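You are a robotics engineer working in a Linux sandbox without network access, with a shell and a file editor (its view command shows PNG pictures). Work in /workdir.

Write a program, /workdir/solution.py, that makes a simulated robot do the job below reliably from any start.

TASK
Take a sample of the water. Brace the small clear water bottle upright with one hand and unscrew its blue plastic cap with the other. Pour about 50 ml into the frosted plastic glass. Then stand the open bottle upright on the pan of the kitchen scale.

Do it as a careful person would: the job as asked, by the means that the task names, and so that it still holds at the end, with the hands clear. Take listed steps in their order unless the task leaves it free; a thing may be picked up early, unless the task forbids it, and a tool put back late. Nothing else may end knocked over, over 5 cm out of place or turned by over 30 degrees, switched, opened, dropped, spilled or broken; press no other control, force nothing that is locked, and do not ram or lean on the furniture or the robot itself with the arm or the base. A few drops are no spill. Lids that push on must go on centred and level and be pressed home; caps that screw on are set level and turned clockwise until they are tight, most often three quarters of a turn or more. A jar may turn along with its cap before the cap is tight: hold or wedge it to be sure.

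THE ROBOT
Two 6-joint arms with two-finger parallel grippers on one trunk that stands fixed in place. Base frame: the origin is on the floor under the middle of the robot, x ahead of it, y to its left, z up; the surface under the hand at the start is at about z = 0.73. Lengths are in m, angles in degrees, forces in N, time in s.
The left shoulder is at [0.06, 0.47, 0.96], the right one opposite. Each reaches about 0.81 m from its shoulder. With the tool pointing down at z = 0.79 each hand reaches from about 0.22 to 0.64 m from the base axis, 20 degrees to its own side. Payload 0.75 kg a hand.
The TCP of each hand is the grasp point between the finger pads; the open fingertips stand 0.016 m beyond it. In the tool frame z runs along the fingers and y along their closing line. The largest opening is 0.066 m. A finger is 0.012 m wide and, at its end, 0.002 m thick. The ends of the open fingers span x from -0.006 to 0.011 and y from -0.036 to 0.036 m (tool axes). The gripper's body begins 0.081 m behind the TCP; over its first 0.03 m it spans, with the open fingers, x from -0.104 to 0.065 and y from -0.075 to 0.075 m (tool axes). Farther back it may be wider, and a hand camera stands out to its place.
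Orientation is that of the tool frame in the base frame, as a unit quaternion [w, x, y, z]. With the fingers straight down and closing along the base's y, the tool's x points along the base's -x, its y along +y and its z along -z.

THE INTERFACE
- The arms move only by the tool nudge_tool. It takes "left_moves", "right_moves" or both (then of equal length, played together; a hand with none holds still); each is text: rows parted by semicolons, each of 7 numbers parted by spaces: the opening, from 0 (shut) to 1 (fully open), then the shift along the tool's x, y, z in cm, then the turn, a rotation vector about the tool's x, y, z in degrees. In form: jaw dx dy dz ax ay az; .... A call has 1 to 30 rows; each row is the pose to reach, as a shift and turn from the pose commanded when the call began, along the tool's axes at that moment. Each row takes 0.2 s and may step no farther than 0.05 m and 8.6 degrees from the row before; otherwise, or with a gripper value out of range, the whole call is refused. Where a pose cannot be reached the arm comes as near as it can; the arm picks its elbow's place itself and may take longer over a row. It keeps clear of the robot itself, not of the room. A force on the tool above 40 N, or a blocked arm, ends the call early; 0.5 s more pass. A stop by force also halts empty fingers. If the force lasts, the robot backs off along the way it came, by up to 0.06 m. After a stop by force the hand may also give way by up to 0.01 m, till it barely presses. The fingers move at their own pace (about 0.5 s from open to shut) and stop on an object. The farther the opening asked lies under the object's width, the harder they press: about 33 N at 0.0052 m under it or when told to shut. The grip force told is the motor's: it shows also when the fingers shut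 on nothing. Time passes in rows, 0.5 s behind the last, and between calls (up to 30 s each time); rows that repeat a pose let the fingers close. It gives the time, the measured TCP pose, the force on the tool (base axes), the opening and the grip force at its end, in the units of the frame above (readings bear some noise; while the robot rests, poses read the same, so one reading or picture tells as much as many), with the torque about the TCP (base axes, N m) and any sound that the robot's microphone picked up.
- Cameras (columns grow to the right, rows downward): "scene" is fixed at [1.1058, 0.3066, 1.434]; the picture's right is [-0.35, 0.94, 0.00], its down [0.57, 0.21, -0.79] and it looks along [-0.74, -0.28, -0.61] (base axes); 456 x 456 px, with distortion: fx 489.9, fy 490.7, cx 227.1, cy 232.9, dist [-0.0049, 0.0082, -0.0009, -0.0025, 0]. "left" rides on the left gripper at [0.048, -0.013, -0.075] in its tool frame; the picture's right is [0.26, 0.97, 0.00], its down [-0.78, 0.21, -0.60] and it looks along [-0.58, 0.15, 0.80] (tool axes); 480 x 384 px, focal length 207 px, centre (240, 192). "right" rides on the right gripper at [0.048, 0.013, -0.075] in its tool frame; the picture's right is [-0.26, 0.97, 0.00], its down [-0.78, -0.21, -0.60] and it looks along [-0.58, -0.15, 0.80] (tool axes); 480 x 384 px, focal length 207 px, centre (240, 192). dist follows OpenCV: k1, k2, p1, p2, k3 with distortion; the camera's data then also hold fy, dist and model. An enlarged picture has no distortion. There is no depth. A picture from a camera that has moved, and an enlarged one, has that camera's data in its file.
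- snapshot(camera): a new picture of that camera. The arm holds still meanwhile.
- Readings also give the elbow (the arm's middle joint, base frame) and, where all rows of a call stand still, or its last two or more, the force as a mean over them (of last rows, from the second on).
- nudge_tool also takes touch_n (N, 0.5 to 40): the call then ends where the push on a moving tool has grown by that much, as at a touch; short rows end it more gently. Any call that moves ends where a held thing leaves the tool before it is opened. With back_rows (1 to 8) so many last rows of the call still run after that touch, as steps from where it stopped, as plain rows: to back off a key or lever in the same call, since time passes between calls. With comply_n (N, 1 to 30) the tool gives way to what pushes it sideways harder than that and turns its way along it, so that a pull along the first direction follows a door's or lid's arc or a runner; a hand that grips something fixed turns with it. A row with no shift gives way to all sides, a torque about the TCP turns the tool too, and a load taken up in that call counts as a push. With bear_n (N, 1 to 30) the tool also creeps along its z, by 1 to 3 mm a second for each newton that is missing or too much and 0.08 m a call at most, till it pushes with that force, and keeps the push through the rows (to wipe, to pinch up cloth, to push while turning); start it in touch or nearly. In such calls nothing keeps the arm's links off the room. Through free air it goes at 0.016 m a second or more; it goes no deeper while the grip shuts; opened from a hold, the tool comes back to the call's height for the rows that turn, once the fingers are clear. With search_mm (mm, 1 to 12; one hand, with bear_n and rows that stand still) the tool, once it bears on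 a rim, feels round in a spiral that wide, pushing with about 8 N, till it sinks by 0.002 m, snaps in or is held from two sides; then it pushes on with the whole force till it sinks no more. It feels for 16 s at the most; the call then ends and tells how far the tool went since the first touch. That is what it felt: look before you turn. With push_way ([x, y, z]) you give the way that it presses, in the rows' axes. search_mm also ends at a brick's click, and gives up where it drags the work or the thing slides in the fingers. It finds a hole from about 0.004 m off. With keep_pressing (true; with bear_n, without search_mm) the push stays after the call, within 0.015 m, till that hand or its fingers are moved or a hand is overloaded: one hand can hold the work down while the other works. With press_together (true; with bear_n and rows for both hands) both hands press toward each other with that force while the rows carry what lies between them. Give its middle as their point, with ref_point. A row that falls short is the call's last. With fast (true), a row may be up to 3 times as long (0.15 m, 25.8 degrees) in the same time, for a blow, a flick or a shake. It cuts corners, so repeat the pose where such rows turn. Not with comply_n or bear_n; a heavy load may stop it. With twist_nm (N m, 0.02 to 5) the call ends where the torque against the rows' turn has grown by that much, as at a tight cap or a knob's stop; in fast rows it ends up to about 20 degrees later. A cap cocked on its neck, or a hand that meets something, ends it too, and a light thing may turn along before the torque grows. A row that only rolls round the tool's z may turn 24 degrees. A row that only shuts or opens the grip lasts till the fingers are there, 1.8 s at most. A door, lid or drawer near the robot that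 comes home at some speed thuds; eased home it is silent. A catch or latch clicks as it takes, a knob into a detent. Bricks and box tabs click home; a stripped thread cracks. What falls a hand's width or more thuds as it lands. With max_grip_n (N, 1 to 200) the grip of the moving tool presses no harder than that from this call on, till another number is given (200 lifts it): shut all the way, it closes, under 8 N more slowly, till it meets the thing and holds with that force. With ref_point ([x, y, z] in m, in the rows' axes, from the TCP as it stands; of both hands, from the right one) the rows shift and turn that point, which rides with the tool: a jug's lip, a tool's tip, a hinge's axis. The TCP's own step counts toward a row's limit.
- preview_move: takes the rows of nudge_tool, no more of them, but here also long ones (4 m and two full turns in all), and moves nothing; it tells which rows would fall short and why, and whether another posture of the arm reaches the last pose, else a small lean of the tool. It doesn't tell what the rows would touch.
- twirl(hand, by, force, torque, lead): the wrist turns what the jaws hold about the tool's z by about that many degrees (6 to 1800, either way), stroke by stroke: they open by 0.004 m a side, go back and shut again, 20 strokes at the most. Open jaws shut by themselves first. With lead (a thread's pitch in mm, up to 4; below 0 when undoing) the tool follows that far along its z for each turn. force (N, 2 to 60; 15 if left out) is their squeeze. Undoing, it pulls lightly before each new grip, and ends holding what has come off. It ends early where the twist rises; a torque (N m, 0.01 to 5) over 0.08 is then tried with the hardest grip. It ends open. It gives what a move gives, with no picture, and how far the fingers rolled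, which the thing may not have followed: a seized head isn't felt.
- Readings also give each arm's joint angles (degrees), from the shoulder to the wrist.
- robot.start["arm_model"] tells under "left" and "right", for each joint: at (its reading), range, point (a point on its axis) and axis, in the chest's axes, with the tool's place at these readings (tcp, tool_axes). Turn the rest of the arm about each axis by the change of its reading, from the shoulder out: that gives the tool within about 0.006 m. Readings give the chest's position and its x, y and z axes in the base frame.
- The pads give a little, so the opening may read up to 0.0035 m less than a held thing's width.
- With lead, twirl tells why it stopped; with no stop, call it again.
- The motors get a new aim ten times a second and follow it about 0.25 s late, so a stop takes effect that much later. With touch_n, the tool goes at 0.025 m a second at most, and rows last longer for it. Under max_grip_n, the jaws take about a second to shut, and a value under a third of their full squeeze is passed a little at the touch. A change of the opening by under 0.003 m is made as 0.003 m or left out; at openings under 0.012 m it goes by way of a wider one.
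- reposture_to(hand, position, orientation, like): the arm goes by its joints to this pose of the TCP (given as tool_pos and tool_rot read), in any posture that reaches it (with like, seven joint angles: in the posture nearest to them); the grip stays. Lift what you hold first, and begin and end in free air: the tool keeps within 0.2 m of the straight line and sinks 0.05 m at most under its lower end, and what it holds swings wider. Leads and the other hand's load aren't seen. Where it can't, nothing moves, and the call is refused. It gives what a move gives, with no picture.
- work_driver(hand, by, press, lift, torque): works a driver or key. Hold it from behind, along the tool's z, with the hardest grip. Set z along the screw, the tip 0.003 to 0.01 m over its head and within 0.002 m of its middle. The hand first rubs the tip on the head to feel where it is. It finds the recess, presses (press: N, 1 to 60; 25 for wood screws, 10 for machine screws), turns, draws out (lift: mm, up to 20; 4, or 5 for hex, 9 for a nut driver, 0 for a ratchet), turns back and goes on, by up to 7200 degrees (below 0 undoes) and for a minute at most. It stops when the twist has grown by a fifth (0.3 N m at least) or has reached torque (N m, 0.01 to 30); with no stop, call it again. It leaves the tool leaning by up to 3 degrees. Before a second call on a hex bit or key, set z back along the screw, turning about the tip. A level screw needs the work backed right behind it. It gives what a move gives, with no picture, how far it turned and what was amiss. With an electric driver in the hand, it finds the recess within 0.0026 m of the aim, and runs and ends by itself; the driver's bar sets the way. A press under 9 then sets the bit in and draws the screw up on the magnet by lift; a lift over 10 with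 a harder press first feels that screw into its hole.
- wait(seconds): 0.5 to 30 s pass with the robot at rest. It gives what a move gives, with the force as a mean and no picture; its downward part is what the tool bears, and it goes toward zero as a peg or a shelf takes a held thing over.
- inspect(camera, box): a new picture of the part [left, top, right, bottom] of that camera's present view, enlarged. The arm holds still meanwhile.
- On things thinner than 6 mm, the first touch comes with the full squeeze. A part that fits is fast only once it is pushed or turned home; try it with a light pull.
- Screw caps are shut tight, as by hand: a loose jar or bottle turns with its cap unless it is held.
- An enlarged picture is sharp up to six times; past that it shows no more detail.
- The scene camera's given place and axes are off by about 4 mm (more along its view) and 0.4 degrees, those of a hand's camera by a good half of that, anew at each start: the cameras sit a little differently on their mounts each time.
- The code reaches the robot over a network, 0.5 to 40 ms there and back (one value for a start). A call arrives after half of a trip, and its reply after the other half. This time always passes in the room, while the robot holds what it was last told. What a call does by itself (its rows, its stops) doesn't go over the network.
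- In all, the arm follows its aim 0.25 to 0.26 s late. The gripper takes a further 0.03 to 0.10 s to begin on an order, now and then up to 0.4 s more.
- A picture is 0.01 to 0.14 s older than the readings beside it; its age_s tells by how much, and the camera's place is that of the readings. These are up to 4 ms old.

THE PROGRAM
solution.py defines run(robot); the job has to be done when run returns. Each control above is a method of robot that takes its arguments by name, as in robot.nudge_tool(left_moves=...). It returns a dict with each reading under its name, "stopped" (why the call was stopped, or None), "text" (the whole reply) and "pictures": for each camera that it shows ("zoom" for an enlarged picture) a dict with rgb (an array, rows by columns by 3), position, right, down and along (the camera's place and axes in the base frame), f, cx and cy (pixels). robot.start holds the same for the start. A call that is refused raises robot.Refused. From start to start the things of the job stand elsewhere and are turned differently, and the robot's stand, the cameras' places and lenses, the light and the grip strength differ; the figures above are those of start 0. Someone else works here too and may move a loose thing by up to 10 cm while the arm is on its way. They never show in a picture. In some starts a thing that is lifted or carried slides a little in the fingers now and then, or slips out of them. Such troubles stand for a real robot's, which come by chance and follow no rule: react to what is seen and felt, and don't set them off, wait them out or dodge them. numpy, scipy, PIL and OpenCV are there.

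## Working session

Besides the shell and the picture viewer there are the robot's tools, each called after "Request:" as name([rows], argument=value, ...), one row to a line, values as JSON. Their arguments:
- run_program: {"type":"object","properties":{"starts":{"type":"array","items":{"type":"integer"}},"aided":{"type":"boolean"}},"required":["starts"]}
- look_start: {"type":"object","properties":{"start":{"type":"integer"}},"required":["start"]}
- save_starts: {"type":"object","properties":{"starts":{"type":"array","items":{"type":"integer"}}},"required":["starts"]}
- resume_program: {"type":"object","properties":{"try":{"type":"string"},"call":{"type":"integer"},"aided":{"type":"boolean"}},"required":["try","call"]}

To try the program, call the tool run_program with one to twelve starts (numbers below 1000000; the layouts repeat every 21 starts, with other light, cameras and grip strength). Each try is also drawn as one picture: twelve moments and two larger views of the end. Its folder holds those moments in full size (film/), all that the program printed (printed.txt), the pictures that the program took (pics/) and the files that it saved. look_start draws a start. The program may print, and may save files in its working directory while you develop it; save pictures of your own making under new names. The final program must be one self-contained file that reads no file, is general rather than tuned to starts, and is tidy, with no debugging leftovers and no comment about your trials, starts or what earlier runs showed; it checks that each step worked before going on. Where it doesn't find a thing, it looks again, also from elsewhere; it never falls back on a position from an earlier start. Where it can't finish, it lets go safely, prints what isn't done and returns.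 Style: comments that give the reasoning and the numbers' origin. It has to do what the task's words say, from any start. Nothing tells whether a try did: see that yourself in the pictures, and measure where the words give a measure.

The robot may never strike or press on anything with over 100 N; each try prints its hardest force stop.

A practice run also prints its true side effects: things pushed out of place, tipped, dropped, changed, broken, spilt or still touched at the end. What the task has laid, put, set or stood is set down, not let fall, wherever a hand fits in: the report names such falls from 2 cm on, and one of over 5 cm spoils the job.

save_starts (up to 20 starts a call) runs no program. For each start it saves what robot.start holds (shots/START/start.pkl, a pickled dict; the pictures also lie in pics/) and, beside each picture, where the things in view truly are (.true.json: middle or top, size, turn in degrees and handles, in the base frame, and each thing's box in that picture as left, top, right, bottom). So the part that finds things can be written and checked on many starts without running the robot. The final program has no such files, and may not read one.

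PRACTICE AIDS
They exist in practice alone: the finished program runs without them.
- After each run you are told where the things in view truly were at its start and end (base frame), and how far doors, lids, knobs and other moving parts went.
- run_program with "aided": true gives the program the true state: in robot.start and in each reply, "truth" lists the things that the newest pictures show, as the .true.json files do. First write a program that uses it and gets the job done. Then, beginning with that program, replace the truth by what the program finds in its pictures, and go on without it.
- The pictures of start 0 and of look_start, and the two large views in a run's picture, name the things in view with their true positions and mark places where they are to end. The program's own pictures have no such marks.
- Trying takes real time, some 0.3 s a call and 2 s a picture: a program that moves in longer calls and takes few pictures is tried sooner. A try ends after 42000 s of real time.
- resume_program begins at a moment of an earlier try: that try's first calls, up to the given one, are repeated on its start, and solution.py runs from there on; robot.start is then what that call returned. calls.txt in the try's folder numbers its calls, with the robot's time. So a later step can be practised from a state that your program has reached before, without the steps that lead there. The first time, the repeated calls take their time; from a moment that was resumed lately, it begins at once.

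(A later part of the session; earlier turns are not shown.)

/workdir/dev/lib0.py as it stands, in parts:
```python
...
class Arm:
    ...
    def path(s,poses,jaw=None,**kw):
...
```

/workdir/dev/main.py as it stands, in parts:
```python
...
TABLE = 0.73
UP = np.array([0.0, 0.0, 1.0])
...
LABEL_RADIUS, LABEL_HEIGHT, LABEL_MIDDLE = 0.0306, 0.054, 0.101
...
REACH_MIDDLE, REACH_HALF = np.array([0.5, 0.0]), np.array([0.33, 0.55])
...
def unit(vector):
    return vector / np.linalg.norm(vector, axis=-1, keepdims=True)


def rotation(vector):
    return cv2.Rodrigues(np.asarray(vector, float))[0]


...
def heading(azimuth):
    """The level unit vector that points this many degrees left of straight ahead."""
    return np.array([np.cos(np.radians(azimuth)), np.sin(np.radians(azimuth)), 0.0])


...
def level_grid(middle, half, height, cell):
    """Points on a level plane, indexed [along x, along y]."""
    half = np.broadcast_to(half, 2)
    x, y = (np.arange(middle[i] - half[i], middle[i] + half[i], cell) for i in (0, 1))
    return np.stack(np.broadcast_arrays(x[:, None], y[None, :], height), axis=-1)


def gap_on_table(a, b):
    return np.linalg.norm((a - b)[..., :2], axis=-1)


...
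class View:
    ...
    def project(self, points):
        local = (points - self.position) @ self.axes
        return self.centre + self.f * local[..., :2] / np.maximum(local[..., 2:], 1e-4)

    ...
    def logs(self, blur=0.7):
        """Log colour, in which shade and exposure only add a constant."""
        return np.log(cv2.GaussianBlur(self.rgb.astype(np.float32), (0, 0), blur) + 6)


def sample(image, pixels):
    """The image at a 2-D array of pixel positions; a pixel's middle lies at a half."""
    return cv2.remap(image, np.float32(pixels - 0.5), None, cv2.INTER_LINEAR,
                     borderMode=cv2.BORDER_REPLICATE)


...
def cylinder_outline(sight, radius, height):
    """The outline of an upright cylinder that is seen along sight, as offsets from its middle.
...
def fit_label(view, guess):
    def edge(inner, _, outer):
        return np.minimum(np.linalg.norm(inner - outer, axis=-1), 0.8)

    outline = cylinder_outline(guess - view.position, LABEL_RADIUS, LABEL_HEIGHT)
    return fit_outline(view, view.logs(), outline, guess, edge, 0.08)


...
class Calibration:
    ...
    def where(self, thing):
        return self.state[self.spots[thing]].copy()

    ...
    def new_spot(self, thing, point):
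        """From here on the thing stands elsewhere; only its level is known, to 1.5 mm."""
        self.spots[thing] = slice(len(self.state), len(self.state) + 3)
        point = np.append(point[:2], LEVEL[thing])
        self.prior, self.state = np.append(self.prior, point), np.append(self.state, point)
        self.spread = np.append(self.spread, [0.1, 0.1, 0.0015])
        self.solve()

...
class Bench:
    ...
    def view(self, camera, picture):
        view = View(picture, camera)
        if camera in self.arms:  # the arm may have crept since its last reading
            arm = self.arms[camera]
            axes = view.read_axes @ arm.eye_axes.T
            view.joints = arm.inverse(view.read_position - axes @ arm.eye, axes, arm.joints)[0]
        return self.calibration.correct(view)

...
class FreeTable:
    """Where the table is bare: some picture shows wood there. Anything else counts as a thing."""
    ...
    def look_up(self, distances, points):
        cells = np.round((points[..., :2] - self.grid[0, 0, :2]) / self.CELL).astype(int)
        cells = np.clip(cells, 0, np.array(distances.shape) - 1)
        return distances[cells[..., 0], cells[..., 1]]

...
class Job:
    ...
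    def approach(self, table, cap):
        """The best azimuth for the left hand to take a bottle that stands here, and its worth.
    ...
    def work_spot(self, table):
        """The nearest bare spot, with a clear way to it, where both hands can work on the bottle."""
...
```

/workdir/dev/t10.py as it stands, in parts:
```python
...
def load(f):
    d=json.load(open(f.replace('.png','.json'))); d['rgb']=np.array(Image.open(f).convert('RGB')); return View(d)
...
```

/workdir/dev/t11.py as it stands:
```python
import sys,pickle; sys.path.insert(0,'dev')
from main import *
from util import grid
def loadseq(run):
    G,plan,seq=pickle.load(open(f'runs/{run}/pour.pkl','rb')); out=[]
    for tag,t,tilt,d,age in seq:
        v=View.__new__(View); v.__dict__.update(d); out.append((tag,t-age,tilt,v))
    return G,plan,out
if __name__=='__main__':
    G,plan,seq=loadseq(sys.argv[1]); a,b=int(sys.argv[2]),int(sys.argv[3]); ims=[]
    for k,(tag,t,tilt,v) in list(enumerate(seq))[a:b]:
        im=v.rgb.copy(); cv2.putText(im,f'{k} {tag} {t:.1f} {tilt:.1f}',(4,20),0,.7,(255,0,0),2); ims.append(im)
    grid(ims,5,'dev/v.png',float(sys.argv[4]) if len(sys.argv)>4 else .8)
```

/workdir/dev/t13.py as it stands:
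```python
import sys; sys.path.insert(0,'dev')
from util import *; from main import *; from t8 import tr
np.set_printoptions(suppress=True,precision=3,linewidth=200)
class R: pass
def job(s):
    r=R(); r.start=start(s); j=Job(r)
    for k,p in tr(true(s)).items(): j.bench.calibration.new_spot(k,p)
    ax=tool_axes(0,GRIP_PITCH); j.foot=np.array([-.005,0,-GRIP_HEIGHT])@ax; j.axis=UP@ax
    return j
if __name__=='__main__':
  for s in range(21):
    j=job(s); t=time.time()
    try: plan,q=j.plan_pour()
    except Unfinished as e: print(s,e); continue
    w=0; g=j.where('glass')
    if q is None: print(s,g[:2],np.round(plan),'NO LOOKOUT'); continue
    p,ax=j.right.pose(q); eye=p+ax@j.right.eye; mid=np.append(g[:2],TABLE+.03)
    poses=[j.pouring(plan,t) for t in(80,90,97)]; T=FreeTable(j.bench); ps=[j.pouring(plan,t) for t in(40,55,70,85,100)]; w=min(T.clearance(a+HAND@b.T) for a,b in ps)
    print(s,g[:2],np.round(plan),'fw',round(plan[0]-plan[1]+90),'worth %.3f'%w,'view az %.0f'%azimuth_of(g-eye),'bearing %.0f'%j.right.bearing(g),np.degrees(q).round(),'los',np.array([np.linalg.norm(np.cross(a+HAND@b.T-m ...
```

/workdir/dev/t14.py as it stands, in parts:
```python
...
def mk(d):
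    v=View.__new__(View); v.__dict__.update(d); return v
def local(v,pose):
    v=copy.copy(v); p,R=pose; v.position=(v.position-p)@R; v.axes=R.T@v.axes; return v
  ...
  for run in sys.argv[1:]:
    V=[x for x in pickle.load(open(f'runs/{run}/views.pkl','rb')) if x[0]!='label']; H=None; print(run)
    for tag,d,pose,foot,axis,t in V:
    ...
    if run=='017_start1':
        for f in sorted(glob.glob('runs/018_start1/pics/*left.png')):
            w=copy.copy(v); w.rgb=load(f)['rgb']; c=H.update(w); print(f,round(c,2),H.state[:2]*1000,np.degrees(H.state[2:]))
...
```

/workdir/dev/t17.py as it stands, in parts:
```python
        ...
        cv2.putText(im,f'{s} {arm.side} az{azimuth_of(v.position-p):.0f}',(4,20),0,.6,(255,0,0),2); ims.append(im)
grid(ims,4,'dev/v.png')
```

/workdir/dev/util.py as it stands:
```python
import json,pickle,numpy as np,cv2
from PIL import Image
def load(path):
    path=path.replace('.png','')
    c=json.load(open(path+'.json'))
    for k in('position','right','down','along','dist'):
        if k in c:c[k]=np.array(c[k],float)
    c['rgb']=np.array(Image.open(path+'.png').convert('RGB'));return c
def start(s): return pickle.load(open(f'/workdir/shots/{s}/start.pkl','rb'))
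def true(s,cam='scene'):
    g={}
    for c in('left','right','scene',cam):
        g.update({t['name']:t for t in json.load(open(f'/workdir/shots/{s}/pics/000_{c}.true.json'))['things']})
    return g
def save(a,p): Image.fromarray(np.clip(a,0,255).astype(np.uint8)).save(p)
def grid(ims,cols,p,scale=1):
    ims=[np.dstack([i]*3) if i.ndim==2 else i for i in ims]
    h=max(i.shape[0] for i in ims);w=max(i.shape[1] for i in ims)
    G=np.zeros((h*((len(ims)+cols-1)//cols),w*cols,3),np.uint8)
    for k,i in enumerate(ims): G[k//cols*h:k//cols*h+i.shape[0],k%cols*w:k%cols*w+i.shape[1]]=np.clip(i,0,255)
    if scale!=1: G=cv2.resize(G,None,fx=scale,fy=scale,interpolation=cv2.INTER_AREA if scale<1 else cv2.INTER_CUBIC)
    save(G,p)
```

```bash
cd /workdir && cat > dev/t18.py <<'E'
import sys,json; sys.path.insert(0,'dev')
import main
from t13 import *
def mock_table(j,s):
    T=FreeTable.__new__(FreeTable); b=j.bench; T.glass=b.where('glass'); T.grid=level_grid(REACH_MIDDLE,REACH_HALF+.1,TABLE,T.CELL)
    bare=(T.grid[...,0]>.2)&(T.grid[...,0]<.85)
    for c in('scene','left','right'):
      for t in json.load(open(f'shots/{s}/pics/000_{c}.true.json'))['things']:
        if t['name'] in('still water bottle','frosted plastic glass','bottle cap','kitchen scale pan','plastic spoon'): continue
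        d=(T.grid-t['centre'])@rotation(UP*np.radians(t['yaw']))
        bare&=~((np.abs(d[...,0])<t['size'][0]/2+.008)&(np.abs(d[...,1])<t['size'][1]/2+.008))
    solid=~bare
    bare=np.uint8(bare); low=bare|(gap_on_table(T.grid,b.where('scale'))<.165)
    T.to_any,T.to_tall=(cv2.distanceTransform(m,cv2.DIST_L2,5)*T.CELL for m in(bare,low)); return T
def perturbed(s,rng,what):
    j=job(s); T=mock_table(j,s)
    for _ in range(200):
        p=j.where(what)+heading(rng.uniform(0,360))*rng.uniform(.03,.1); other=j.where('glass' if what=='cap' else 'cap')
        if T.look_up(T.to_any,p)>.045 and gap_on_table(p,other)>.085 and p[0]>.27: break
    j.bench.calibration.new_spot(what,p); return j,mock_table(j,s)
if __name__=='__main__':
  for pitch in map(int,sys.argv[1:]):
    main.GRIP_PITCH=pitch; rng=np.random.default_rng(0); bad=0; W=[]
    for s in range(21):
      for what in(None,'glass','glass','glass','cap'):
        if what: j,T=perturbed(s,rng,what)
        else: j=job(s); T=mock_table(j,s)
        cap=j.where('cap'); a=j.approach(T,cap)
        if a[0] is None:
            try: a=j.approach(T,j.work_spot(T))
            except Unfinished as e: print(pitch,s,what,cap[:2],j.where('glass')[:2],e); bad+=1; continue
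        if not what: W.append(a[1]*1000)
    print(pitch,'bad',bad,np.round(W))
E
time python3 dev/t18.py 5 8 12
```

```text
Traceback (most recent call last):
  File "/workdir/dev/t18.py", line 27, in <module>
    else: j=job(s); T=mock_table(j,s)
                      ~~~~~~~~~~^^^^^
  File "/workdir/dev/t18.py", line 10, in mock_table
    d=(T.grid-t['centre'])@rotation(UP*np.radians(t['yaw']))
                                                  ~^^^^^^^
KeyError: 'yaw'

real	0m1.364s
user	0m1.297s
sys	0m0.101s
```

```bash
cd /workdir && sed -i "s/t\['yaw'\]/t.get('yaw',0)/" dev/t18.py && time python3 dev/t18.py 5 8 12
```

```text
Traceback (most recent call last):
  File "/workdir/dev/t18.py", line 27, in <module>
    else: j=job(s); T=mock_table(j,s)
                      ~~~~~~~~~~^^^^^
  File "/workdir/dev/t18.py", line 11, in mock_table
    bare&=~((np.abs(d[...,0])<t['size'][0]/2+.008)&(np.abs(d[...,1])<t['size'][1]/2+.008))
                              ~^^^^^^^^
KeyError: 'size'

real	0m1.346s
user	0m1.281s
sys	0m0.065s
```

```bash
cd /workdir && sed -i "s/        d=(T.grid-t/        if 'size' not in t: t['size']=[.08,.08]\n        d=(T.grid-t/" dev/t18.py && time python3 dev/t18.py 5 8 12
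```

```text
5 bad 0 [28. 28. 26. 28. 28. 28. 28. 14. 26. 18. 26. 24. 14. 24. 14. 16. 26. 24. 19. 25. 28.]
8 bad 0 [28. 28. 26. 28. 28. 28. 28. 13. 26. 28. 28. 24. 15. 26. 13. 22. 26. 24. 23. 25. 28.]
12 bad 0 [26. 26. 26. 26. 24. 26. 26. 13. 26. 26. 26. 24. 19. 25. 18. 22. 26. 24. 24. 24. 26.]
real	0m45.295s
user	0m43.306s
sys	0m0.835s
```

```bash
cd /workdir && cat > dev/t19.py <<'E'
import sys,glob; sys.path.insert(0,'dev')
from util import *; from main import *
ims=[]
for run in sys.argv[1:]:
    V=[x for x in pickle.load(open(f'runs/{run}/views.pkl','rb')) if x[0]!='label']
    for tag,d,pose,foot,axis,t in V:
        if tag in('brace','back') : im=d['rgb'].copy(); cv2.putText(im,run+tag,(4,20),0,.6,(255,0,0),2); ims.append(im)
fs=sorted(glob.glob('runs/018_start1/pics/*left.png')); print(len(fs))
ims+=[load(f)['rgb'] for f in (fs[len(fs)//2],fs[-2],fs[-1])]
grid(ims,4,'dev/v.png')
E
python3 dev/t19.py 017_start8 017_start0 017_start1
```

```text
8
```

View /workdir/dev/v.png

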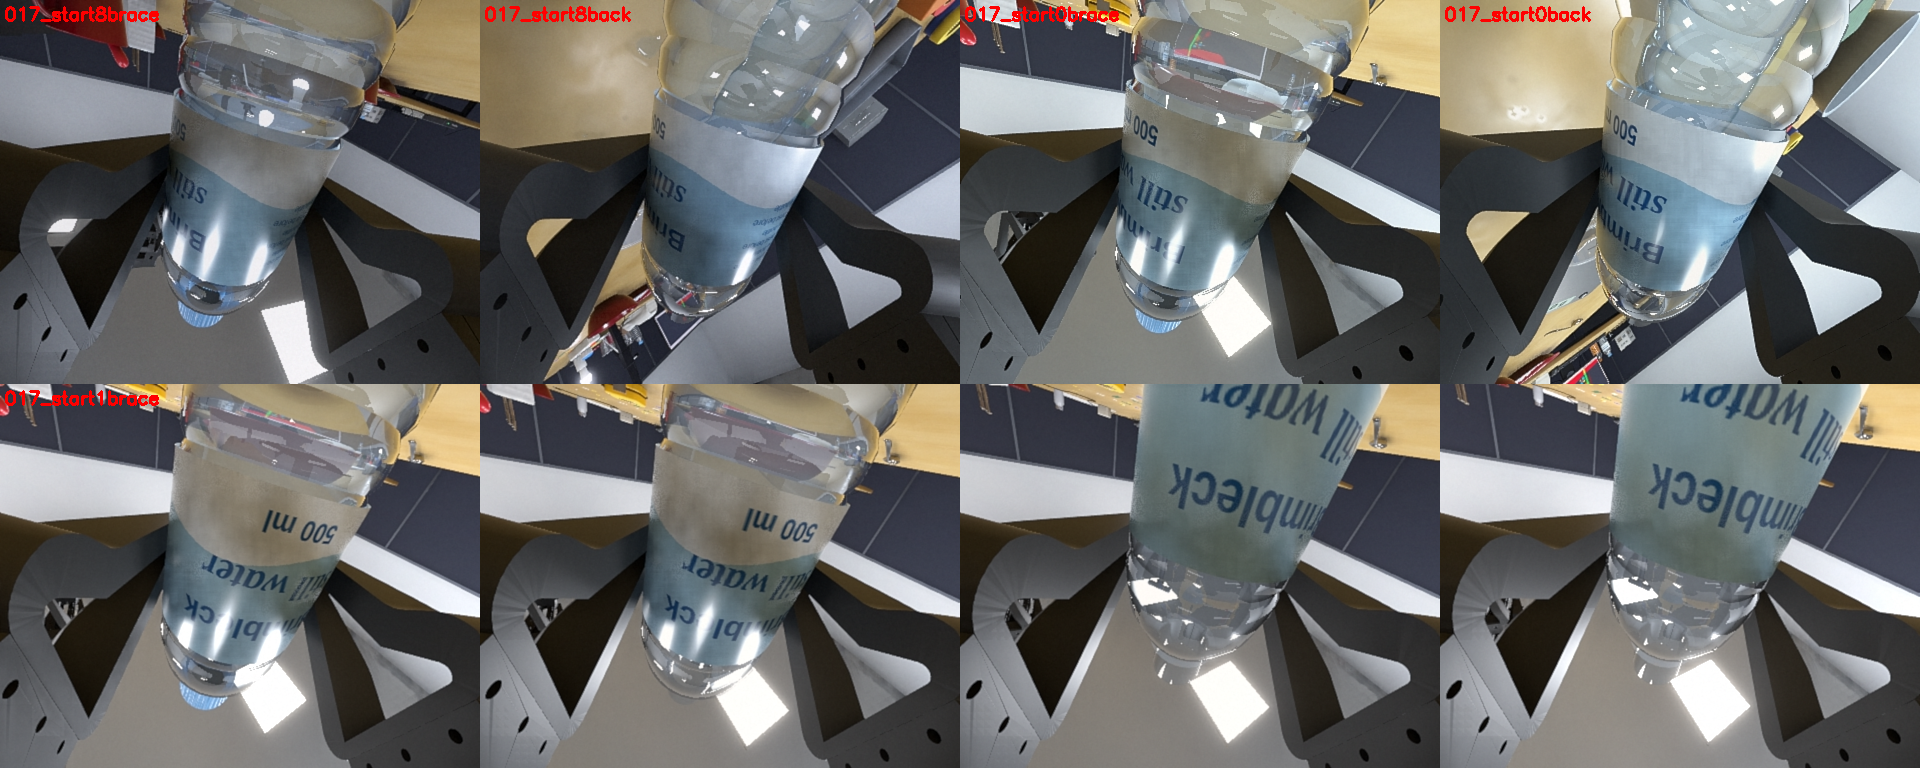

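```bash
cd /workdir && cat > dev/t20.py <<'E'
import sys,glob,os; sys.path.insert(0,'dev')
from util import *; from main import *
np.set_printoptions(suppress=True,precision=1,linewidth=200)
from t14 import mk,local
K=float(os.environ.get('K',.7)); W=float(os.environ.get('W',1)); SPAN=int(os.environ.get('S',50)); FL=float(os.environ.get('FL',.02))
class Hold:
    def __init__(self,view,foot,axis):
        self.middle=foot+LABEL_MIDDLE*axis; self.axis=axis; self.state=np.zeros(4)
        near=view.position-self.middle; near=unit(near-axis*(near@axis)); side=np.cross(axis,near)
        a,h=np.meshgrid(np.radians(np.arange(-SPAN,SPAN+1,1.0)),np.arange(-.025,.0251,.0005))
        self.points=LABEL_RADIUS*(np.cos(a)[...,None]*near+np.sin(a)[...,None]*side)+h[...,None]*axis
        self.prints={b:self.print_of(view,self.ink(view),self.state,b) for b in(2.5,1.0)}
    def ink(self,view): return np.float32(view.logs()@[1,0,-K])
    def pixels(self,view,s): return view.project(self.middle+[s[0],0,s[1]]+self.points@(rotation([0,s[2],0])@rotation(s[3]*self.axis)).T)
    def print_of(self,view,ink,s,blur):
        px=self.pixels(view,s); f=cv2.GaussianBlur(sample(ink,px),(0,0),blur)
        seen=np.all((px>1)&(px<view.size-1),-1)
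        gh,ga=np.gradient(f); ga=ga-cv2.blur(ga,(1,21))
        g=np.dstack([gh,W*ga])*blur
        return (g/np.sqrt(np.sum(g*g,-1,keepdims=True)+FL**2)*seen[...,None]).ravel()
    def update(self,view):
        ink=self.ink(view)
        for b in(2.5,1.0):
            ref=self.prints[b]
            def misses(s): return self.print_of(view,ink,s,b)-ref
            def like(s): return unit(self.print_of(view,ink,s,b))@unit(ref)
            if b>2: s=max((self.state+[d,0,t,0] for d in np.arange(-.009,.04,.0015) for t in(-.12,0,.12)),key=like)
            step=np.array([2e-4]*2+[6e-3]*2)
            s=least_squares(misses,s,jac=lambda s:np.column_stack([(misses(s+d)-misses(s-d))/(2*d.max()) for d in np.diag(step)]),x_scale=step,loss='cauchy',f_scale=.3,max_nfev=15).x
        self.state=s
        return like(s)
if __name__=='__main__':
  for run in sys.argv[1:]:
    V=[x for x in pickle.load(open(f'runs/{run}/views.pkl','rb')) if x[0]!='label']; H=None; print(run)
    for tag,d,pose,foot,axis,t in V:
        v=local(mk(d),pose)
        if H is None: H=Hold(v,foot,axis); continue
        t0=time.time(); H.state[:]=0; c=H.update(v); s=H.state
        a=pose[1]@rotation([0,s[2],0])@axis
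        print(f'  {tag:8s} c={c:.2f}',s[:2]*1000,np.degrees(s[2:]),'tilt est %.1f true %s'%(np.degrees(np.arccos(min(1,a[2]))),t['tilt']),'%.2fs'%(time.time()-t0))
    if run=='017_start1':
        for f in sorted(glob.glob('runs/018_start1/pics/*left.png'))[-3:]:
            w=copy.copy(v); w.rgb=load(f)['rgb']; H.state[:]=0; c=H.update(w); print(f,round(c,2),H.state[:2]*1000,np.degrees(H.state[2:]))
E
for e in "K=.7 W=1" "K=0 W=1 FL=.03" "K=.7 W=0"; do echo == $e; env $e python3 dev/t20.py 017_start8 017_start0 017_start1; done
```

```text
== K=.7 W=1
017_start8
  unscrew  c=0.82 [-0.  0.] [ 0. -0.] tilt est 0.3 true 0 0.31s
  carry    c=0.35 [-0.  0.] [0. 0.] tilt est 0.8 true 1 0.14s
  40       c=0.45 [-0.4  0.1] [-0.7  1.5] tilt est 39.5 true 40 0.46s
  back     c=0.49 [-0.  0.] [0. 0.] tilt est 70.5 true 70 0.17s
  carry    c=0.42 [-0.  0.] [-0.  0.] tilt est 0.8 true 1 0.14s
  carry    c=0.54 [0.6 0.5] [-0.4  1.2] tilt est 0.4 true 1 0.45s
017_start0
  unscrew  c=0.73 [-0. -0.] [0. 0.] tilt est 0.1 true 0 0.41s
  carry    c=0.37 [-0. -0.] [0. 0.] tilt est 1.4 true 2 0.28s
  40       c=0.64 [-1.2 -0.4] [-1.3  2.1] tilt est 38.6 true 40 0.53s
  back     c=0.72 [-0.7 -0.5] [-0.5  0.8] tilt est 73.7 true 74 0.34s
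  carry    c=0.49 [-0.  0.] [0. 0.] tilt est 1.0 true 1 0.15s
  carry    c=0.56 [-0.  0.] [0. 0.] tilt est 0.6 true 1 0.16s
017_start1
  unscrew  c=0.95 [-0.  0.] [0. 0.] tilt est 0.2 true 0 0.16s
runs/018_start1/pics/177_left.png 0.16 [15.5 -0.5] [-5.8  1.2]
runs/018_start1/pics/179_left.png 0.15 [15.3 -0.2] [-6.2  0.6]
runs/018_start1/pics/181_left.png 0.14 [15.9 -0.7] [-5.3  0.2]
== K=0 W=1 FL=.03
017_start8
  unscrew  c=0.83 [-0.  0.] [ 0. -0.] tilt est 0.3 true 0 0.16s
  carry    c=0.43 [0.1 0.6] [-0.1  1.2] tilt est 0.9 true 1 0.39s
  40       c=0.42 [-1.2 -0.2] [-2.6  1.7] tilt est 38.2 true 40 0.49s
  back     c=0.39 [-0.  0.] [0. 0.] tilt est 70.5 true 70 0.17s
  carry    c=0.39 [-0.  0.] [-0.  0.] tilt est 0.8 true 1 0.19s
  carry    c=0.48 [0.4 0.5] [-0.6  1.2] tilt est 0.6 true 1 0.41s
017_start0
  unscrew  c=0.72 [-0.  0.] [0. 0.] tilt est 0.1 true 0 0.15s
  carry    c=0.34 [-0. -0.] [0. 0.] tilt est 1.4 true 2 0.18s
  40       c=0.54 [-1.3 -0.3] [-1.3  2.1] tilt est 38.6 true 40 0.47s
  back     c=0.67 [-0.6 -0.6] [-0.5  0.8] tilt est 73.8 true 74 0.43s
  carry    c=0.47 [-0.  0.] [0. 0.] tilt est 1.0 true 1 0.20s
  carry    c=0.52 [-0.  0.] [0. 0.] tilt est 0.6 true 1 0.22s
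017_start1
  unscrew  c=0.93 [-0.  0.] [0. 0.] tilt est 0.2 true 0 0.16s
runs/018_start1/pics/177_left.png 0.12 [18.5 -0.3] [0.8 1.5]
runs/018_start1/pics/179_left.png 0.11 [17.4  0.6] [-1.   0.8]
runs/018_start1/pics/181_left.png 0.1 [17.6  0.2] [-0.4  0.5]
== K=.7 W=0
017_start8
  unscrew  c=0.86 [-0.  0.] [0. 0.] tilt est 0.3 true 0 0.16s
  carry    c=0.51 [0.2 0.6] [0.2 1. ] tilt est 0.6 true 1 0.45s
  40       c=0.45 [-1.1  0.4] [-1.6  1.3] tilt est 38.9 true 40 0.50s
  back     c=0.55 [-0. -0.] [0. 0.] tilt est 70.5 true 70 0.24s
  carry    c=0.48 [-0.  0.] [0. 0.] tilt est 0.8 true 1 0.16s
  carry    c=0.59 [0.3 0.6] [-0.6  1.2] tilt est 0.7 true 1 0.36s
017_start0
  unscrew  c=0.76 [-0. -0.] [0. 0.] tilt est 0.1 true 0 0.15s
  carry    c=0.51 [-0.  0.] [0. 0.] tilt est 1.4 true 2 0.16s
  40       c=0.67 [-1.4 -0.3] [-1.5  2.1] tilt est 38.5 true 40 0.46s
  back     c=0.73 [-1.  -0.4] [-1.   0.9] tilt est 73.4 true 74 0.36s
  carry    c=0.64 [-0.  0.] [0. 0.] tilt est 1.0 true 1 0.24s
  carry    c=0.70 [-0.  0.] [0. 0.] tilt est 0.6 true 1 0.16s
017_start1
  unscrew  c=0.96 [-0.  0.] [0. 0.] tilt est 0.2 true 0 0.16s
runs/018_start1/pics/177_left.png 0.24 [18.1 -0.4] [-0.3 -0.2]
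runs/018_start1/pics/179_left.png 0.24 [15.2 -0.2] [-6.5  0.2]
runs/018_start1/pics/181_left.png 0.25 [14.9 -0. ] [-7.  -0.1]
```

```bash
cd /workdir && cat > dev/t21.py <<'E'
import sys,glob,os; sys.path.insert(0,'dev')
from util import *; from main import *
np.set_printoptions(suppress=True,precision=1,linewidth=200)
from t14 import mk,local
import t20
ims=[]
V=[x for x in pickle.load(open(f'runs/017_start1/views.pkl','rb')) if x[0]!='label']
tag,d,pose,foot,axis,t=V[0]; v=local(mk(d),pose); H=t20.Hold(v,foot,axis)
w=copy.copy(v); w.rgb=load(sorted(glob.glob('runs/018_start1/pics/*left.png'))[-1])['rgb']
ims.append(sample(v.rgb,H.pixels(v,np.zeros(4)))[::-1])
for s in([.03,0,0,0],[.03,0,.07,0],[.03,0,-.07,0],[.033,.003,0,0],[.027,-.003,0,0]):
    ims.append(sample(w.rgb,H.pixels(w,np.array(s)))[::-1])
grid(ims,6,'dev/v.png',3)
ink=H.ink(w); ref=H.prints[2.5]
for d in np.arange(.01,.04,.0015): print('%.1f'%(d*1000),np.array([[100*unit(H.print_of(w,ink,np.array([d,z,t,0]),2.5))@unit(ref) for t in(-.12,-.06,0,.06,.12)] for z in(-.004,0,.004)]).round().ravel())
E
W=0 python3 dev/t21.py
```

```text
10.0 [-12. -21. -19.  -3.  13.  -5. -19. -26. -23. -10.  16.  -2. -13. -14.  -8.]
11.5 [  1. -14. -23. -20.  -4.  13.  -6. -20. -26. -19.  29.  14.  -1. -10. -10.]
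13.0 [ 18.  -2. -17. -26. -21.  31.  12.  -7. -20. -22.  38.  29.  14.  -2.  -9.]
14.5 [ 31.  15.  -5. -19. -27.  44.  32.  12.  -6. -17.  41.  39.  29.  13.  -3.]
16.0 [ 36.  29.  13.  -6. -20.  43.  44.  32.  13.  -4.  36.  42.  39.  27.  10.]
17.5 [31. 37. 28. 12. -7. 29. 44. 44. 32. 14. 19. 37. 41. 36. 23.]
19.0 [18. 34. 39. 28. 11.  8. 31. 45. 44. 32. -3. 20. 36. 40. 34.]
20.5 [ -1.  20.  36.  39.  28. -12.   9.  32.  45.  42. -21.  -2.  20.  35.  38.]
22.0 [-13.   1.  22.  36.  39. -23. -12.  11.  34.  42. -26. -20.  -1.  22.  35.]
23.5 [-15. -11.   4.  23.  38. -24. -24. -11.  12.  32. -21. -26. -19.   2.  24.]
25.0 [-11. -14. -10.   5.  25. -16. -24. -24. -11.  12. -12. -22. -27. -18.   3.]
26.5 [ -6. -12. -14.  -8.   8.  -4. -16. -23. -23.  -9.   0. -13. -24. -28. -17.]
28.0 [  4.  -7. -14. -15.  -9.  10.  -4. -16. -24. -24.  14.  -0. -14. -25. -29.]
29.5 [ 12.   2.  -9. -14. -16.  21.   9.  -5. -17. -26.  25.  14.  -0. -14. -26.]
31.0 [ 14.  10.  -1. -11. -17.  24.  21.   8.  -7. -19.  26.  25.  13.   0. -12.]
32.5 [ 14.  14.  10.  -2. -14.  20.  25.  21.   7.  -7.  15.  27.  24.  14.   2.]
34.0 [13. 15. 15. 10. -4. 11. 21. 26. 21.  8.  6. 18. 29. 24. 14.]
35.5 [ 9. 15. 17. 16. 10.  3. 12. 23. 28. 22. -2.  7. 20. 29. 23.]
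37.0 [ 5. 12. 17. 19. 19. -2.  3. 13. 25. 30. -7. -3.  7. 21. 29.]
38.5 [ 2.  6. 13. 20. 22. -5. -2.  3. 13. 26. -9. -7. -3.  8. 21.]
```

View /workdir/dev/v.png

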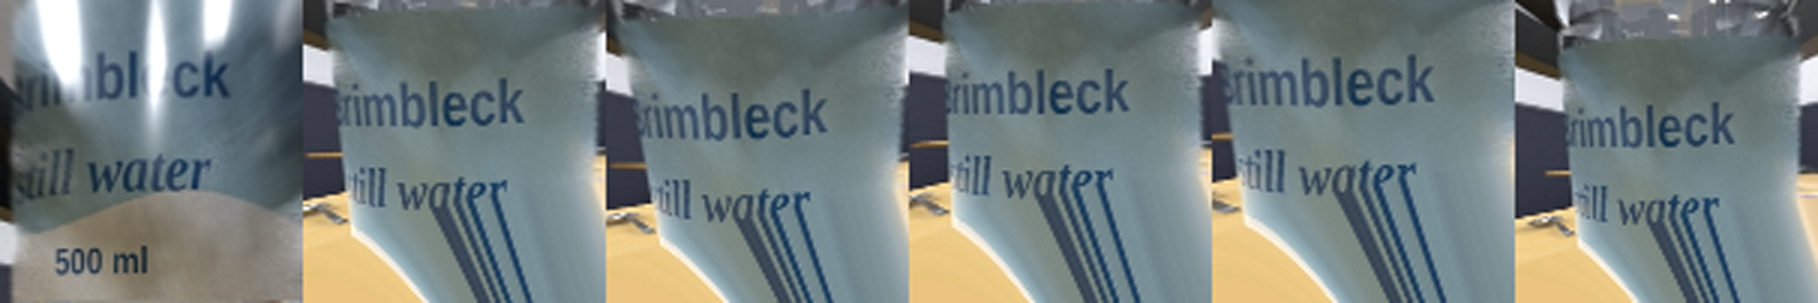

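```bash
cd /workdir && cat > dev/t22.py <<'E'
import sys,glob,os; sys.path.insert(0,'dev')
from util import *; from main import *
np.set_printoptions(suppress=True,precision=1,linewidth=200)
from t14 import mk,local
ims=[]
def frame(v,axis,foot):
    # bottle frame: z up along the axis, origin at foot
    y=np.array([0,1.,0]); y=unit(y-axis*(y@axis)); R=np.column_stack([np.cross(y,axis),y,axis]); return local(v,(foot,R))
def test(v,foot,axis,tag):
    w=frame(v,axis,foot); res=[]
    for s in(0,.012,.024,.036):
        p,sh=fit_label(w,UP*(LABEL_MIDDLE-s)); res.append((sh,p))
    print(f'  {tag:8s}',*['%.2f %s'%(sh,(p-UP*LABEL_MIDDLE)*1000) for sh,p in res])
    sh,p=max(res,key=lambda r:r[0]); im=w.rgb.copy()
    for q in w.project(p+cylinder_outline(p-w.position,LABEL_RADIUS,LABEL_HEIGHT)): cv2.circle(im,tuple(int(x) for x in q),1,(255,0,0),-1)
    ims.append(im[:,100:420])
for run in sys.argv[1:]:
    V=[x for x in pickle.load(open(f'runs/{run}/views.pkl','rb')) if x[0]!='label']; print(run)
    for tag,d,pose,foot,axis,t in V:
        v=local(mk(d),pose); test(v,foot,axis,tag)
    if run=='017_start1':
        for f in sorted(glob.glob('runs/018_start1/pics/*left.png'))[-2:]:
            w=copy.copy(v); w.rgb=load(f)['rgb']; test(w,foot,axis,'slid')
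grid(ims,6,'dev/v.png',.9)
E
python3 dev/t22.py 017_start8 017_start0 017_start1
```

```text
017_start8
  brace    0.46 [ 2.3 -0.1 -0.1] 0.60 [  7.2   1.7 -13.4] 0.48 [  6.4   1.8 -17.8] 0.31 [  8.5   1.6 -31.5]
  unscrew  0.29 [4.8 0.6 1.7] 0.56 [  7.4   1.8 -13.1] 0.42 [ 14.5   5.5 -19.1] 0.29 [  8.9   1.5 -31.4]
  carry    0.44 [ 0.8 -1.7 -0.8] 0.40 [  7.1   1.  -12.5] 0.42 [  9.5   1.2 -22.5] 0.56 [  7.6   1.6 -18.1]
  40       0.52 [ 6.8  0.8 -0.2] 0.52 [ 6.6  1.1 -4.4] 0.25 [ -8.3   1.5 -21.8] 0.23 [ -1.4   3.6 -38.4]
  back     0.52 [4.8 0.6 2.3] 0.46 [  7.5   1.9 -10.6] 0.38 [  7.8   1.3 -33.9] 0.40 [  6.8   1.  -34.5]
  carry    0.42 [ 9.3  2.7 -1. ] 0.40 [  5.7   0.3 -17.1] 0.33 [ 11.8   1.6 -28.5] 0.48 [  8.1   1.6 -17.1]
  carry    0.46 [ 4.8 -2.   1.3] 0.35 [  6.3   1.3 -18.2] 0.40 [  6.5   0.9 -26.6] 0.44 [ 7.7  1.6 -4.8]
017_start0
  brace    0.44 [ 3.1 -1.3  1.5] 0.54 [ 5.1 -0.2 -8.4] 0.44 [  5.4  -0.9 -25.6] 0.40 [  5.6  -0.4 -25.9]
  unscrew  0.46 [ 5.1 -0.1 -1. ] 0.58 [  5.   -0.6 -14. ] 0.38 [  5.1  -0.8 -24.8] 0.35 [  5.5  -1.  -18.8]
  carry    0.65 [ 5.8 -1.2  2. ] 0.56 [  7.2   0.4 -13. ] 0.46 [  5.7  -1.1 -20.9] 0.38 [  7.8  -2.  -30. ]
  40       0.38 [ 4.9 -0.7 -2.6] 0.48 [ 5.  -1.  -7.9] 0.58 [  5.3  -0.8 -11.7] 0.33 [  5.9   0.  -29.8]
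  back     0.50 [ 3.4 -0.8  2.1] 0.52 [  3.3  -0.3 -13.4] 0.60 [  4.   -0.3 -14.5] 0.48 [  4.5  -0.4 -10.2]
  carry    0.48 [5.7 0.2 2.8] 0.50 [  3.5  -1.  -14. ] 0.48 [  3.7  -1.2 -14.1] 0.62 [  1.2  -3.5 -13.6]
  carry    0.62 [ 4.2 -0.9  1.7] 0.54 [  4.1  -1.  -14.3] 0.58 [  4.   -1.4 -14.3] 0.56 [  4.2  -0.9 -14.3]
017_start1
  brace    0.46 [ 4.5  0.6 -5.7] 0.54 [  4.6   0.6 -13.5] 0.50 [ 2.8  0.2 -8.8] 0.31 [  4.6   0.1 -23. ]
  unscrew  0.44 [ 6.3  0.3 -3.3] 0.44 [  4.8   0.7 -13.5] 0.44 [  5.    0.5 -13.6] 0.50 [ 5.1  0.3 -8.4]
  slid     0.54 [4.2 0.3 1.8] 0.44 [  4.4  -0.  -12.6] 0.40 [  4.4  -0.  -14.1] 0.35 [  5.2  -0.2 -27.2]
  slid     0.52 [4.  0.4 1.5] 0.60 [  5.    0.1 -11.6] 0.40 [  3.5   0.2 -13.4] 0.33 [  5.1  -0.1 -20.5]
```

View /workdir/dev/v.png

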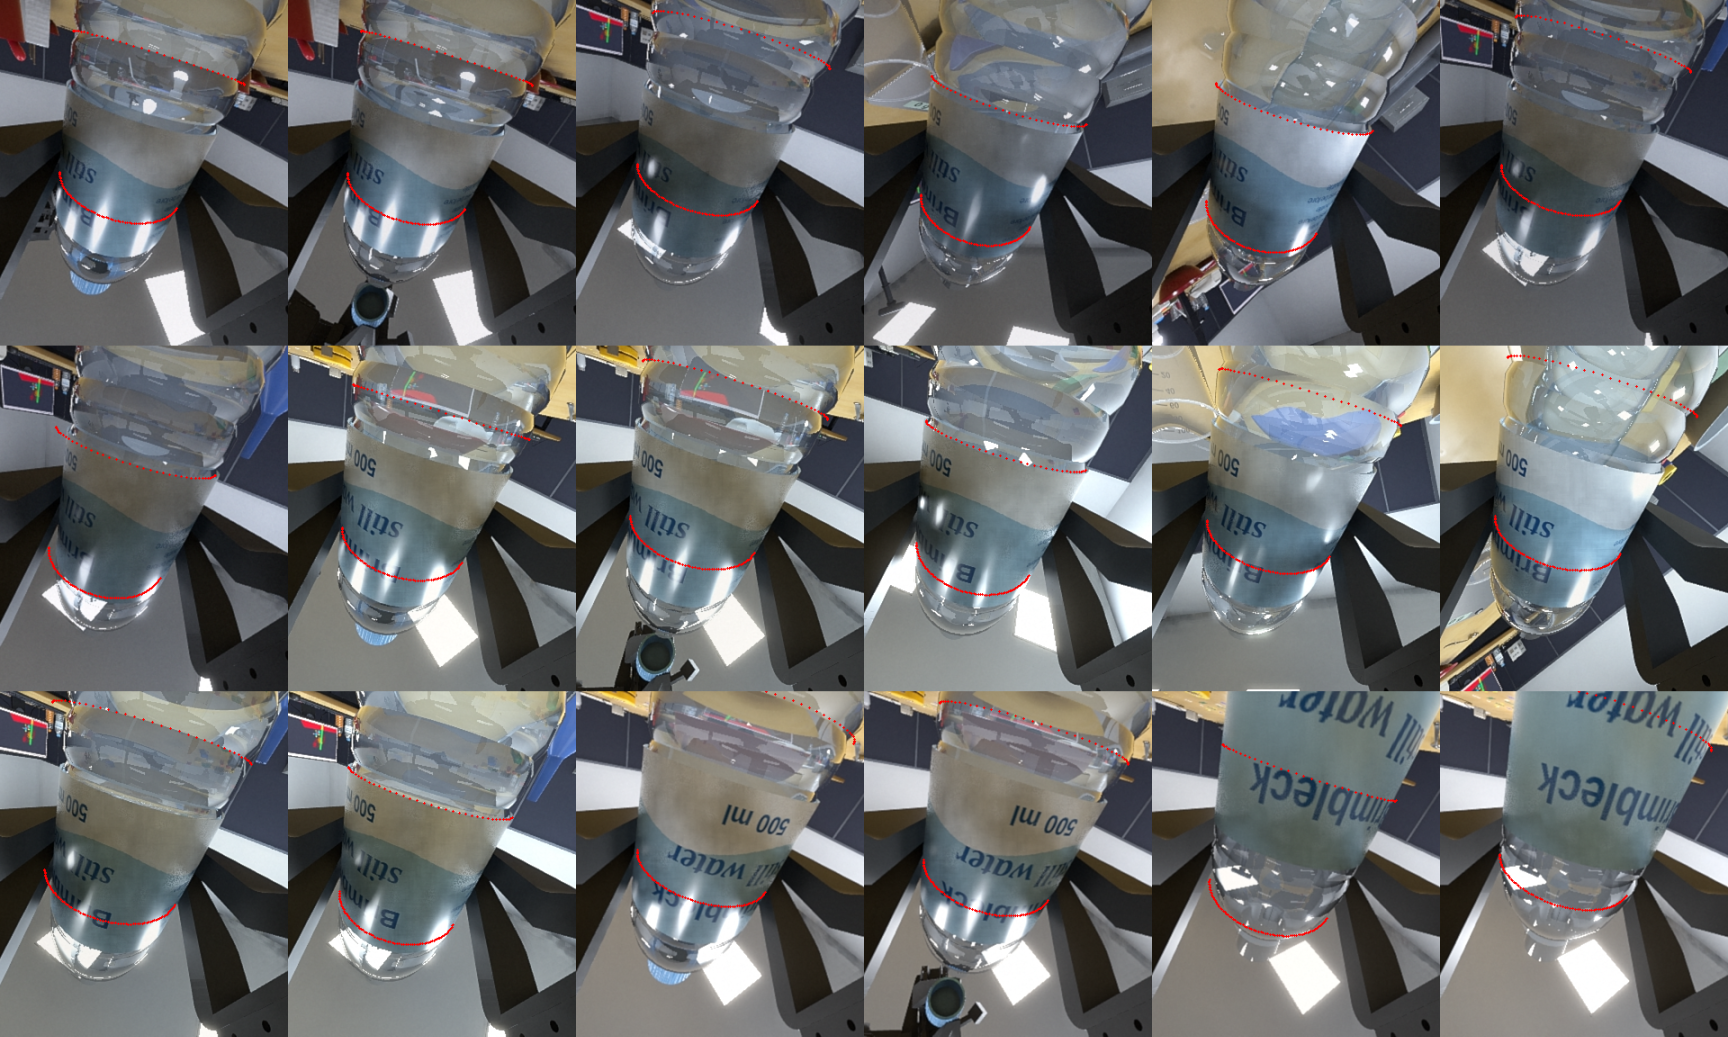

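```bash
cd /workdir && grep HELD runs/017_start*/log.txt | cut -c1-170 | head -20; cat > dev/t23.py <<'E'
import sys,glob,os; sys.path.insert(0,'dev')
from util import *; from main import *
np.set_printoptions(suppress=True,precision=1,linewidth=200)
from t14 import mk,local
CT=float(os.environ.get('CT',.01)); DZ=float(os.environ.get('DZ',.003))
class Hold:
    def __init__(self,view,foot,axis):
        self.middle=foot+LABEL_MIDDLE*axis+[0,0,DZ]; self.axis=axis; self.state=np.zeros(4)
        near=view.position-self.middle; near=unit(near-axis*(near@axis)); side=np.cross(axis,near)
        a,h=np.meshgrid(np.radians(np.arange(-62,62.1,.4)),np.arange(-.05,.032,.0002))
        self.wall=LABEL_RADIUS*(np.cos(a)[...,None]*near+np.sin(a)[...,None]*side)+h[...,None]*axis
        P,D=self.marks(view); on=np.abs(P@axis)<LABEL_HEIGHT/2-.002; self.P,self.D=P[on],D[on]
    def marks(self,view):
        L=sample(view.logs()[...,0],view.project(self.middle+self.wall))
        im=np.uint8(np.clip(128+250*(L-cv2.GaussianBlur(L,(0,0),14)),0,255)); self.im=im
        keys,D=cv2.SIFT_create(contrastThreshold=CT).detectAndCompute(im,None)
        return sample(self.wall,np.array([[k.pt for k in keys]])+.5)[0],D
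    def update(self,view):
        P,D=self.marks(view)
        m=[(a.queryIdx,a.trainIdx) for a,b in cv2.BFMatcher().knnMatch(self.D,D,2) if a.distance<.8*b.distance]
        if len(m)<4: return 0,len(m)
        i,j=np.array(m).T; was,now=self.P[i],P[j]; px=view.project(self.middle+now)
        d=now-was; votes=(np.linalg.norm(d[:,None]-d,axis=-1)<.004); good=votes[votes.sum(1).argmax()]
        def misses(s): return (view.project(self.middle+[s[0],0,s[1]]+was@(rotation([0,s[2],0])@rotation(s[3]*self.axis)).T)-px)
        s=np.array([np.median(d[good,0]),0,0,0])
        s=least_squares(lambda s:np.append(misses(s)[good],s[1:]/[.003,.06,.2]),s,x_scale=[1e-3,1e-3,.03,.03],loss='cauchy').x
        self.state=s; return (np.linalg.norm(misses(s),axis=1)<2.5).sum(),len(m)
if __name__=='__main__':
  ims=[]
  for run in sys.argv[1:]:
    V=[x for x in pickle.load(open(f'runs/{run}/views.pkl','rb')) if x[0]!='label']; H=None
    for tag,d,pose,foot,axis,t in V:
        v=local(mk(d),pose)
        if H is None: H=Hold(v,foot,axis); print(run,len(H.P)); ims.append(H.im[::-1]); continue
        t0=time.time(); c=H.update(v); s=H.state
        a=pose[1]@rotation([0,s[2],0])@axis
        print(f'  {tag:8s} c={c}',s[:2]*1000,np.degrees(s[2:]),'tilt est %.1f true %s'%(np.degrees(np.arccos(min(1,a[2]))),t.get('tilt') if t else None),'%.2fs'%(time.time()-t0))
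    if run=='017_start1':
        for f in sorted(glob.glob('runs/018_start1/pics/*left.png'))[-3:]:
            w=copy.copy(v); w.rgb=load(f)['rgb']; c=H.update(w); print(f,c,H.state[:2]*1000,np.degrees(H.state[2:]))
        ims.append(H.im[::-1])
  grid(ims,6,'dev/v.png')
E
python3 dev/t23.py 017_start8 017_start0 017_start1; ls runs/012_start2
```

```text
runs/017_start0/log.txt:HELD brace # 95 gap 0.0513 true-believed [-0.7 -1.   0. ] in tool [-0.  -1.1  0.5] tilt 0 believed 0.0
runs/017_start0/log.txt:HELD unscrew # 117 gap 0.0507 true-believed [-1.3 -1.3  0.3] in tool [-0.3 -1.8  0.3] tilt 0 believed 0.1
runs/017_start0/log.txt:HELD carry # 128 gap 0.0507 true-believed [ 1.7 -2.5  0.8] in tool [-1.  -2.   2.2] tilt 2 believed 1.4
runs/017_start0/log.txt:HELD 40 # 139 gap 0.0507 true-believed [ 2.4 -1.3  0. ] in tool [-1.7 -0.3  2.1] tilt 40 believed 39.6
runs/017_start0/log.txt:HELD back # 209 gap 0.0507 true-believed [0.7 0.1 0.7] in tool [-0.5  0.8 -0. ] tilt 74 believed 74.1
runs/017_start0/log.txt:HELD carry # 218 gap 0.0507 true-believed [ 0.8 -3.1  1.3] in tool [-1.5 -2.3  2.1] tilt 1 believed 1.0
runs/017_start0/log.txt:HELD carry # 221 gap 0.0507 true-believed [ 0.7 -3.9  0.9] in tool [-1.2 -3.   2.5] tilt 1 believed 0.6
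runs/017_start1/log.txt:HELD brace # 112 gap 0.052 true-believed [-2.1  1.3  0. ] in tool [ 0.2 -1.  -2.2] tilt 0 believed nan
runs/017_start1/log.txt:HELD unscrew # 135 gap 0.0515 true-believed [-2.8  1.5  0.3] in tool [-0.  -1.5 -2.8] tilt 0 believed 0.2
runs/017_start8/log.txt:HELD brace # 68 gap 0.0513 true-believed [-2.3 -6.2  0. ] in tool [-0.5 -4.1  5.2] tilt 0 believed 0.0
runs/017_start8/log.txt:HELD unscrew # 87 gap 0.0516 true-believed [-2.5 -6.9  0. ] in tool [-0.5 -4.5  5.7] tilt 0 believed 0.3
runs/017_start8/log.txt:HELD carry # 97 gap 0.0513 true-believed [-2.9 -4.6  0.3] in tool [-0.2 -5.4 -0.2] tilt 1 believed 0.8
runs/017_start8/log.txt:HELD 40 # 106 gap 0.0513 true-believed [-2.8 -4.4 -0.4] in tool [-1.9 -4.8 -0.9] tilt 40 believed 40.0
runs/017_start8/log.txt:HELD back # 178 gap 0.0513 true-believed [-3.1 -3.8 -0.5] in tool [-2.4 -3.8 -2. ] tilt 70 believed 70.5
runs/017_start8/log.txt:HELD carry # 187 gap 0.0513 true-believed [-2.6 -3.8 -0.3] in tool [ 0.2 -4.6 -0.1] tilt 1 believed 0.8
runs/017_start8/log.txt:HELD carry # 190 gap 0.0513 true-believed [-2.4 -3.9 -0.3] in tool [ 0.3 -4.6  0.1] tilt 1 believed 0.2
017_start8 332
  unscrew  c=(np.int64(116), 129) [-0.1  0.4] [ 0.5 -0.3] tilt est 0.3 true 0 0.07s
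  carry    c=(np.int64(17), 26) [-0.1  0.3] [-0.7  1.4] tilt est 1.5 true 1 0.07s
  40       c=(np.int64(26), 44) [ 0.4 -0.1] [0.4 1.5] tilt est 40.3 true 40 0.08s
  back     c=(np.int64(24), 36) [-0.5 -0. ] [-0.7  1.2] tilt est 70.0 true 70 0.09s
  carry    c=(np.int64(13), 23) [-0.3  0.1] [-1.2  1.1] tilt est 0.7 true 1 0.17s
  carry    c=(np.int64(22), 27) [-0.   0.3] [-1.6  1.4] tilt est 1.7 true 1 0.14s
017_start0 340
  unscrew  c=(np.int64(104), 114) [-0.2 -0.6] [0.2 0.7] tilt est 0.2 true 0 0.08s
  carry    c=(np.int64(27), 37) [-0.5 -0.9] [-0.9  1.6] tilt est 2.3 true 2 0.08s
  40       c=(np.int64(37), 46) [-0.3 -0.6] [0.3 2. ] tilt est 39.8 true 40 0.06s
  back     c=(np.int64(45), 49) [-0.4 -0.8] [-0.1  0.8] tilt est 74.0 true 74 0.06s
  carry    c=(np.int64(41), 54) [-0.4 -0.3] [-0.7  1.3] tilt est 0.4 true 1 0.07s
  carry    c=(np.int64(36), 47) [ 0.  -0.4] [-0.1  1.1] tilt est 0.6 true 1 0.09s
017_start1 351
  unscrew  c=(np.int64(173), 184) [-0.3  0.3] [-0.2 -0.2] tilt est 0.4 true 0 0.08s
runs/018_start1/pics/177_left.png (np.int64(30), 42) [32.4  4.2] [-7.9 -2. ]
runs/018_start1/pics/179_left.png (np.int64(29), 42) [32.8  4.9] [-7.2 -2.5]
runs/018_start1/pics/181_left.png (np.int64(26), 44) [32.5  4.9] [-7.7 -2.6]
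film
film.png
pics
printed.txt
solution.py
```

```bash
cd /workdir && for z in 0 -.003 .006; do echo DZ $z; DZ=$z python3 dev/t23.py 017_start1 | tail -2; done; grep -h "tilt" runs/018_start1/printed.txt | tail -5 | cut -c1-200; python3 dev/t11.py 017_start8 20 35 .6
```

```text
DZ 0
runs/018_start1/pics/179_left.png (np.int64(20), 41) [30.5  4.5] [-6.9 -2.5]
runs/018_start1/pics/181_left.png (np.int64(15), 36) [30.4  4.8] [-6.7 -2.6]
DZ -.003
runs/018_start1/pics/179_left.png (np.int64(14), 41) [28.3  4.6] [-6.3 -2.5]
runs/018_start1/pics/181_left.png (np.int64(17), 41) [28.5  4.5] [-5.8 -2.4]
DZ .006
runs/018_start1/pics/179_left.png (np.int64(21), 37) [34.8  5. ] [-7.8 -2.7]
runs/018_start1/pics/181_left.png (np.int64(16), 38) [36.1  5.3] [-5.9 -2.5]
```

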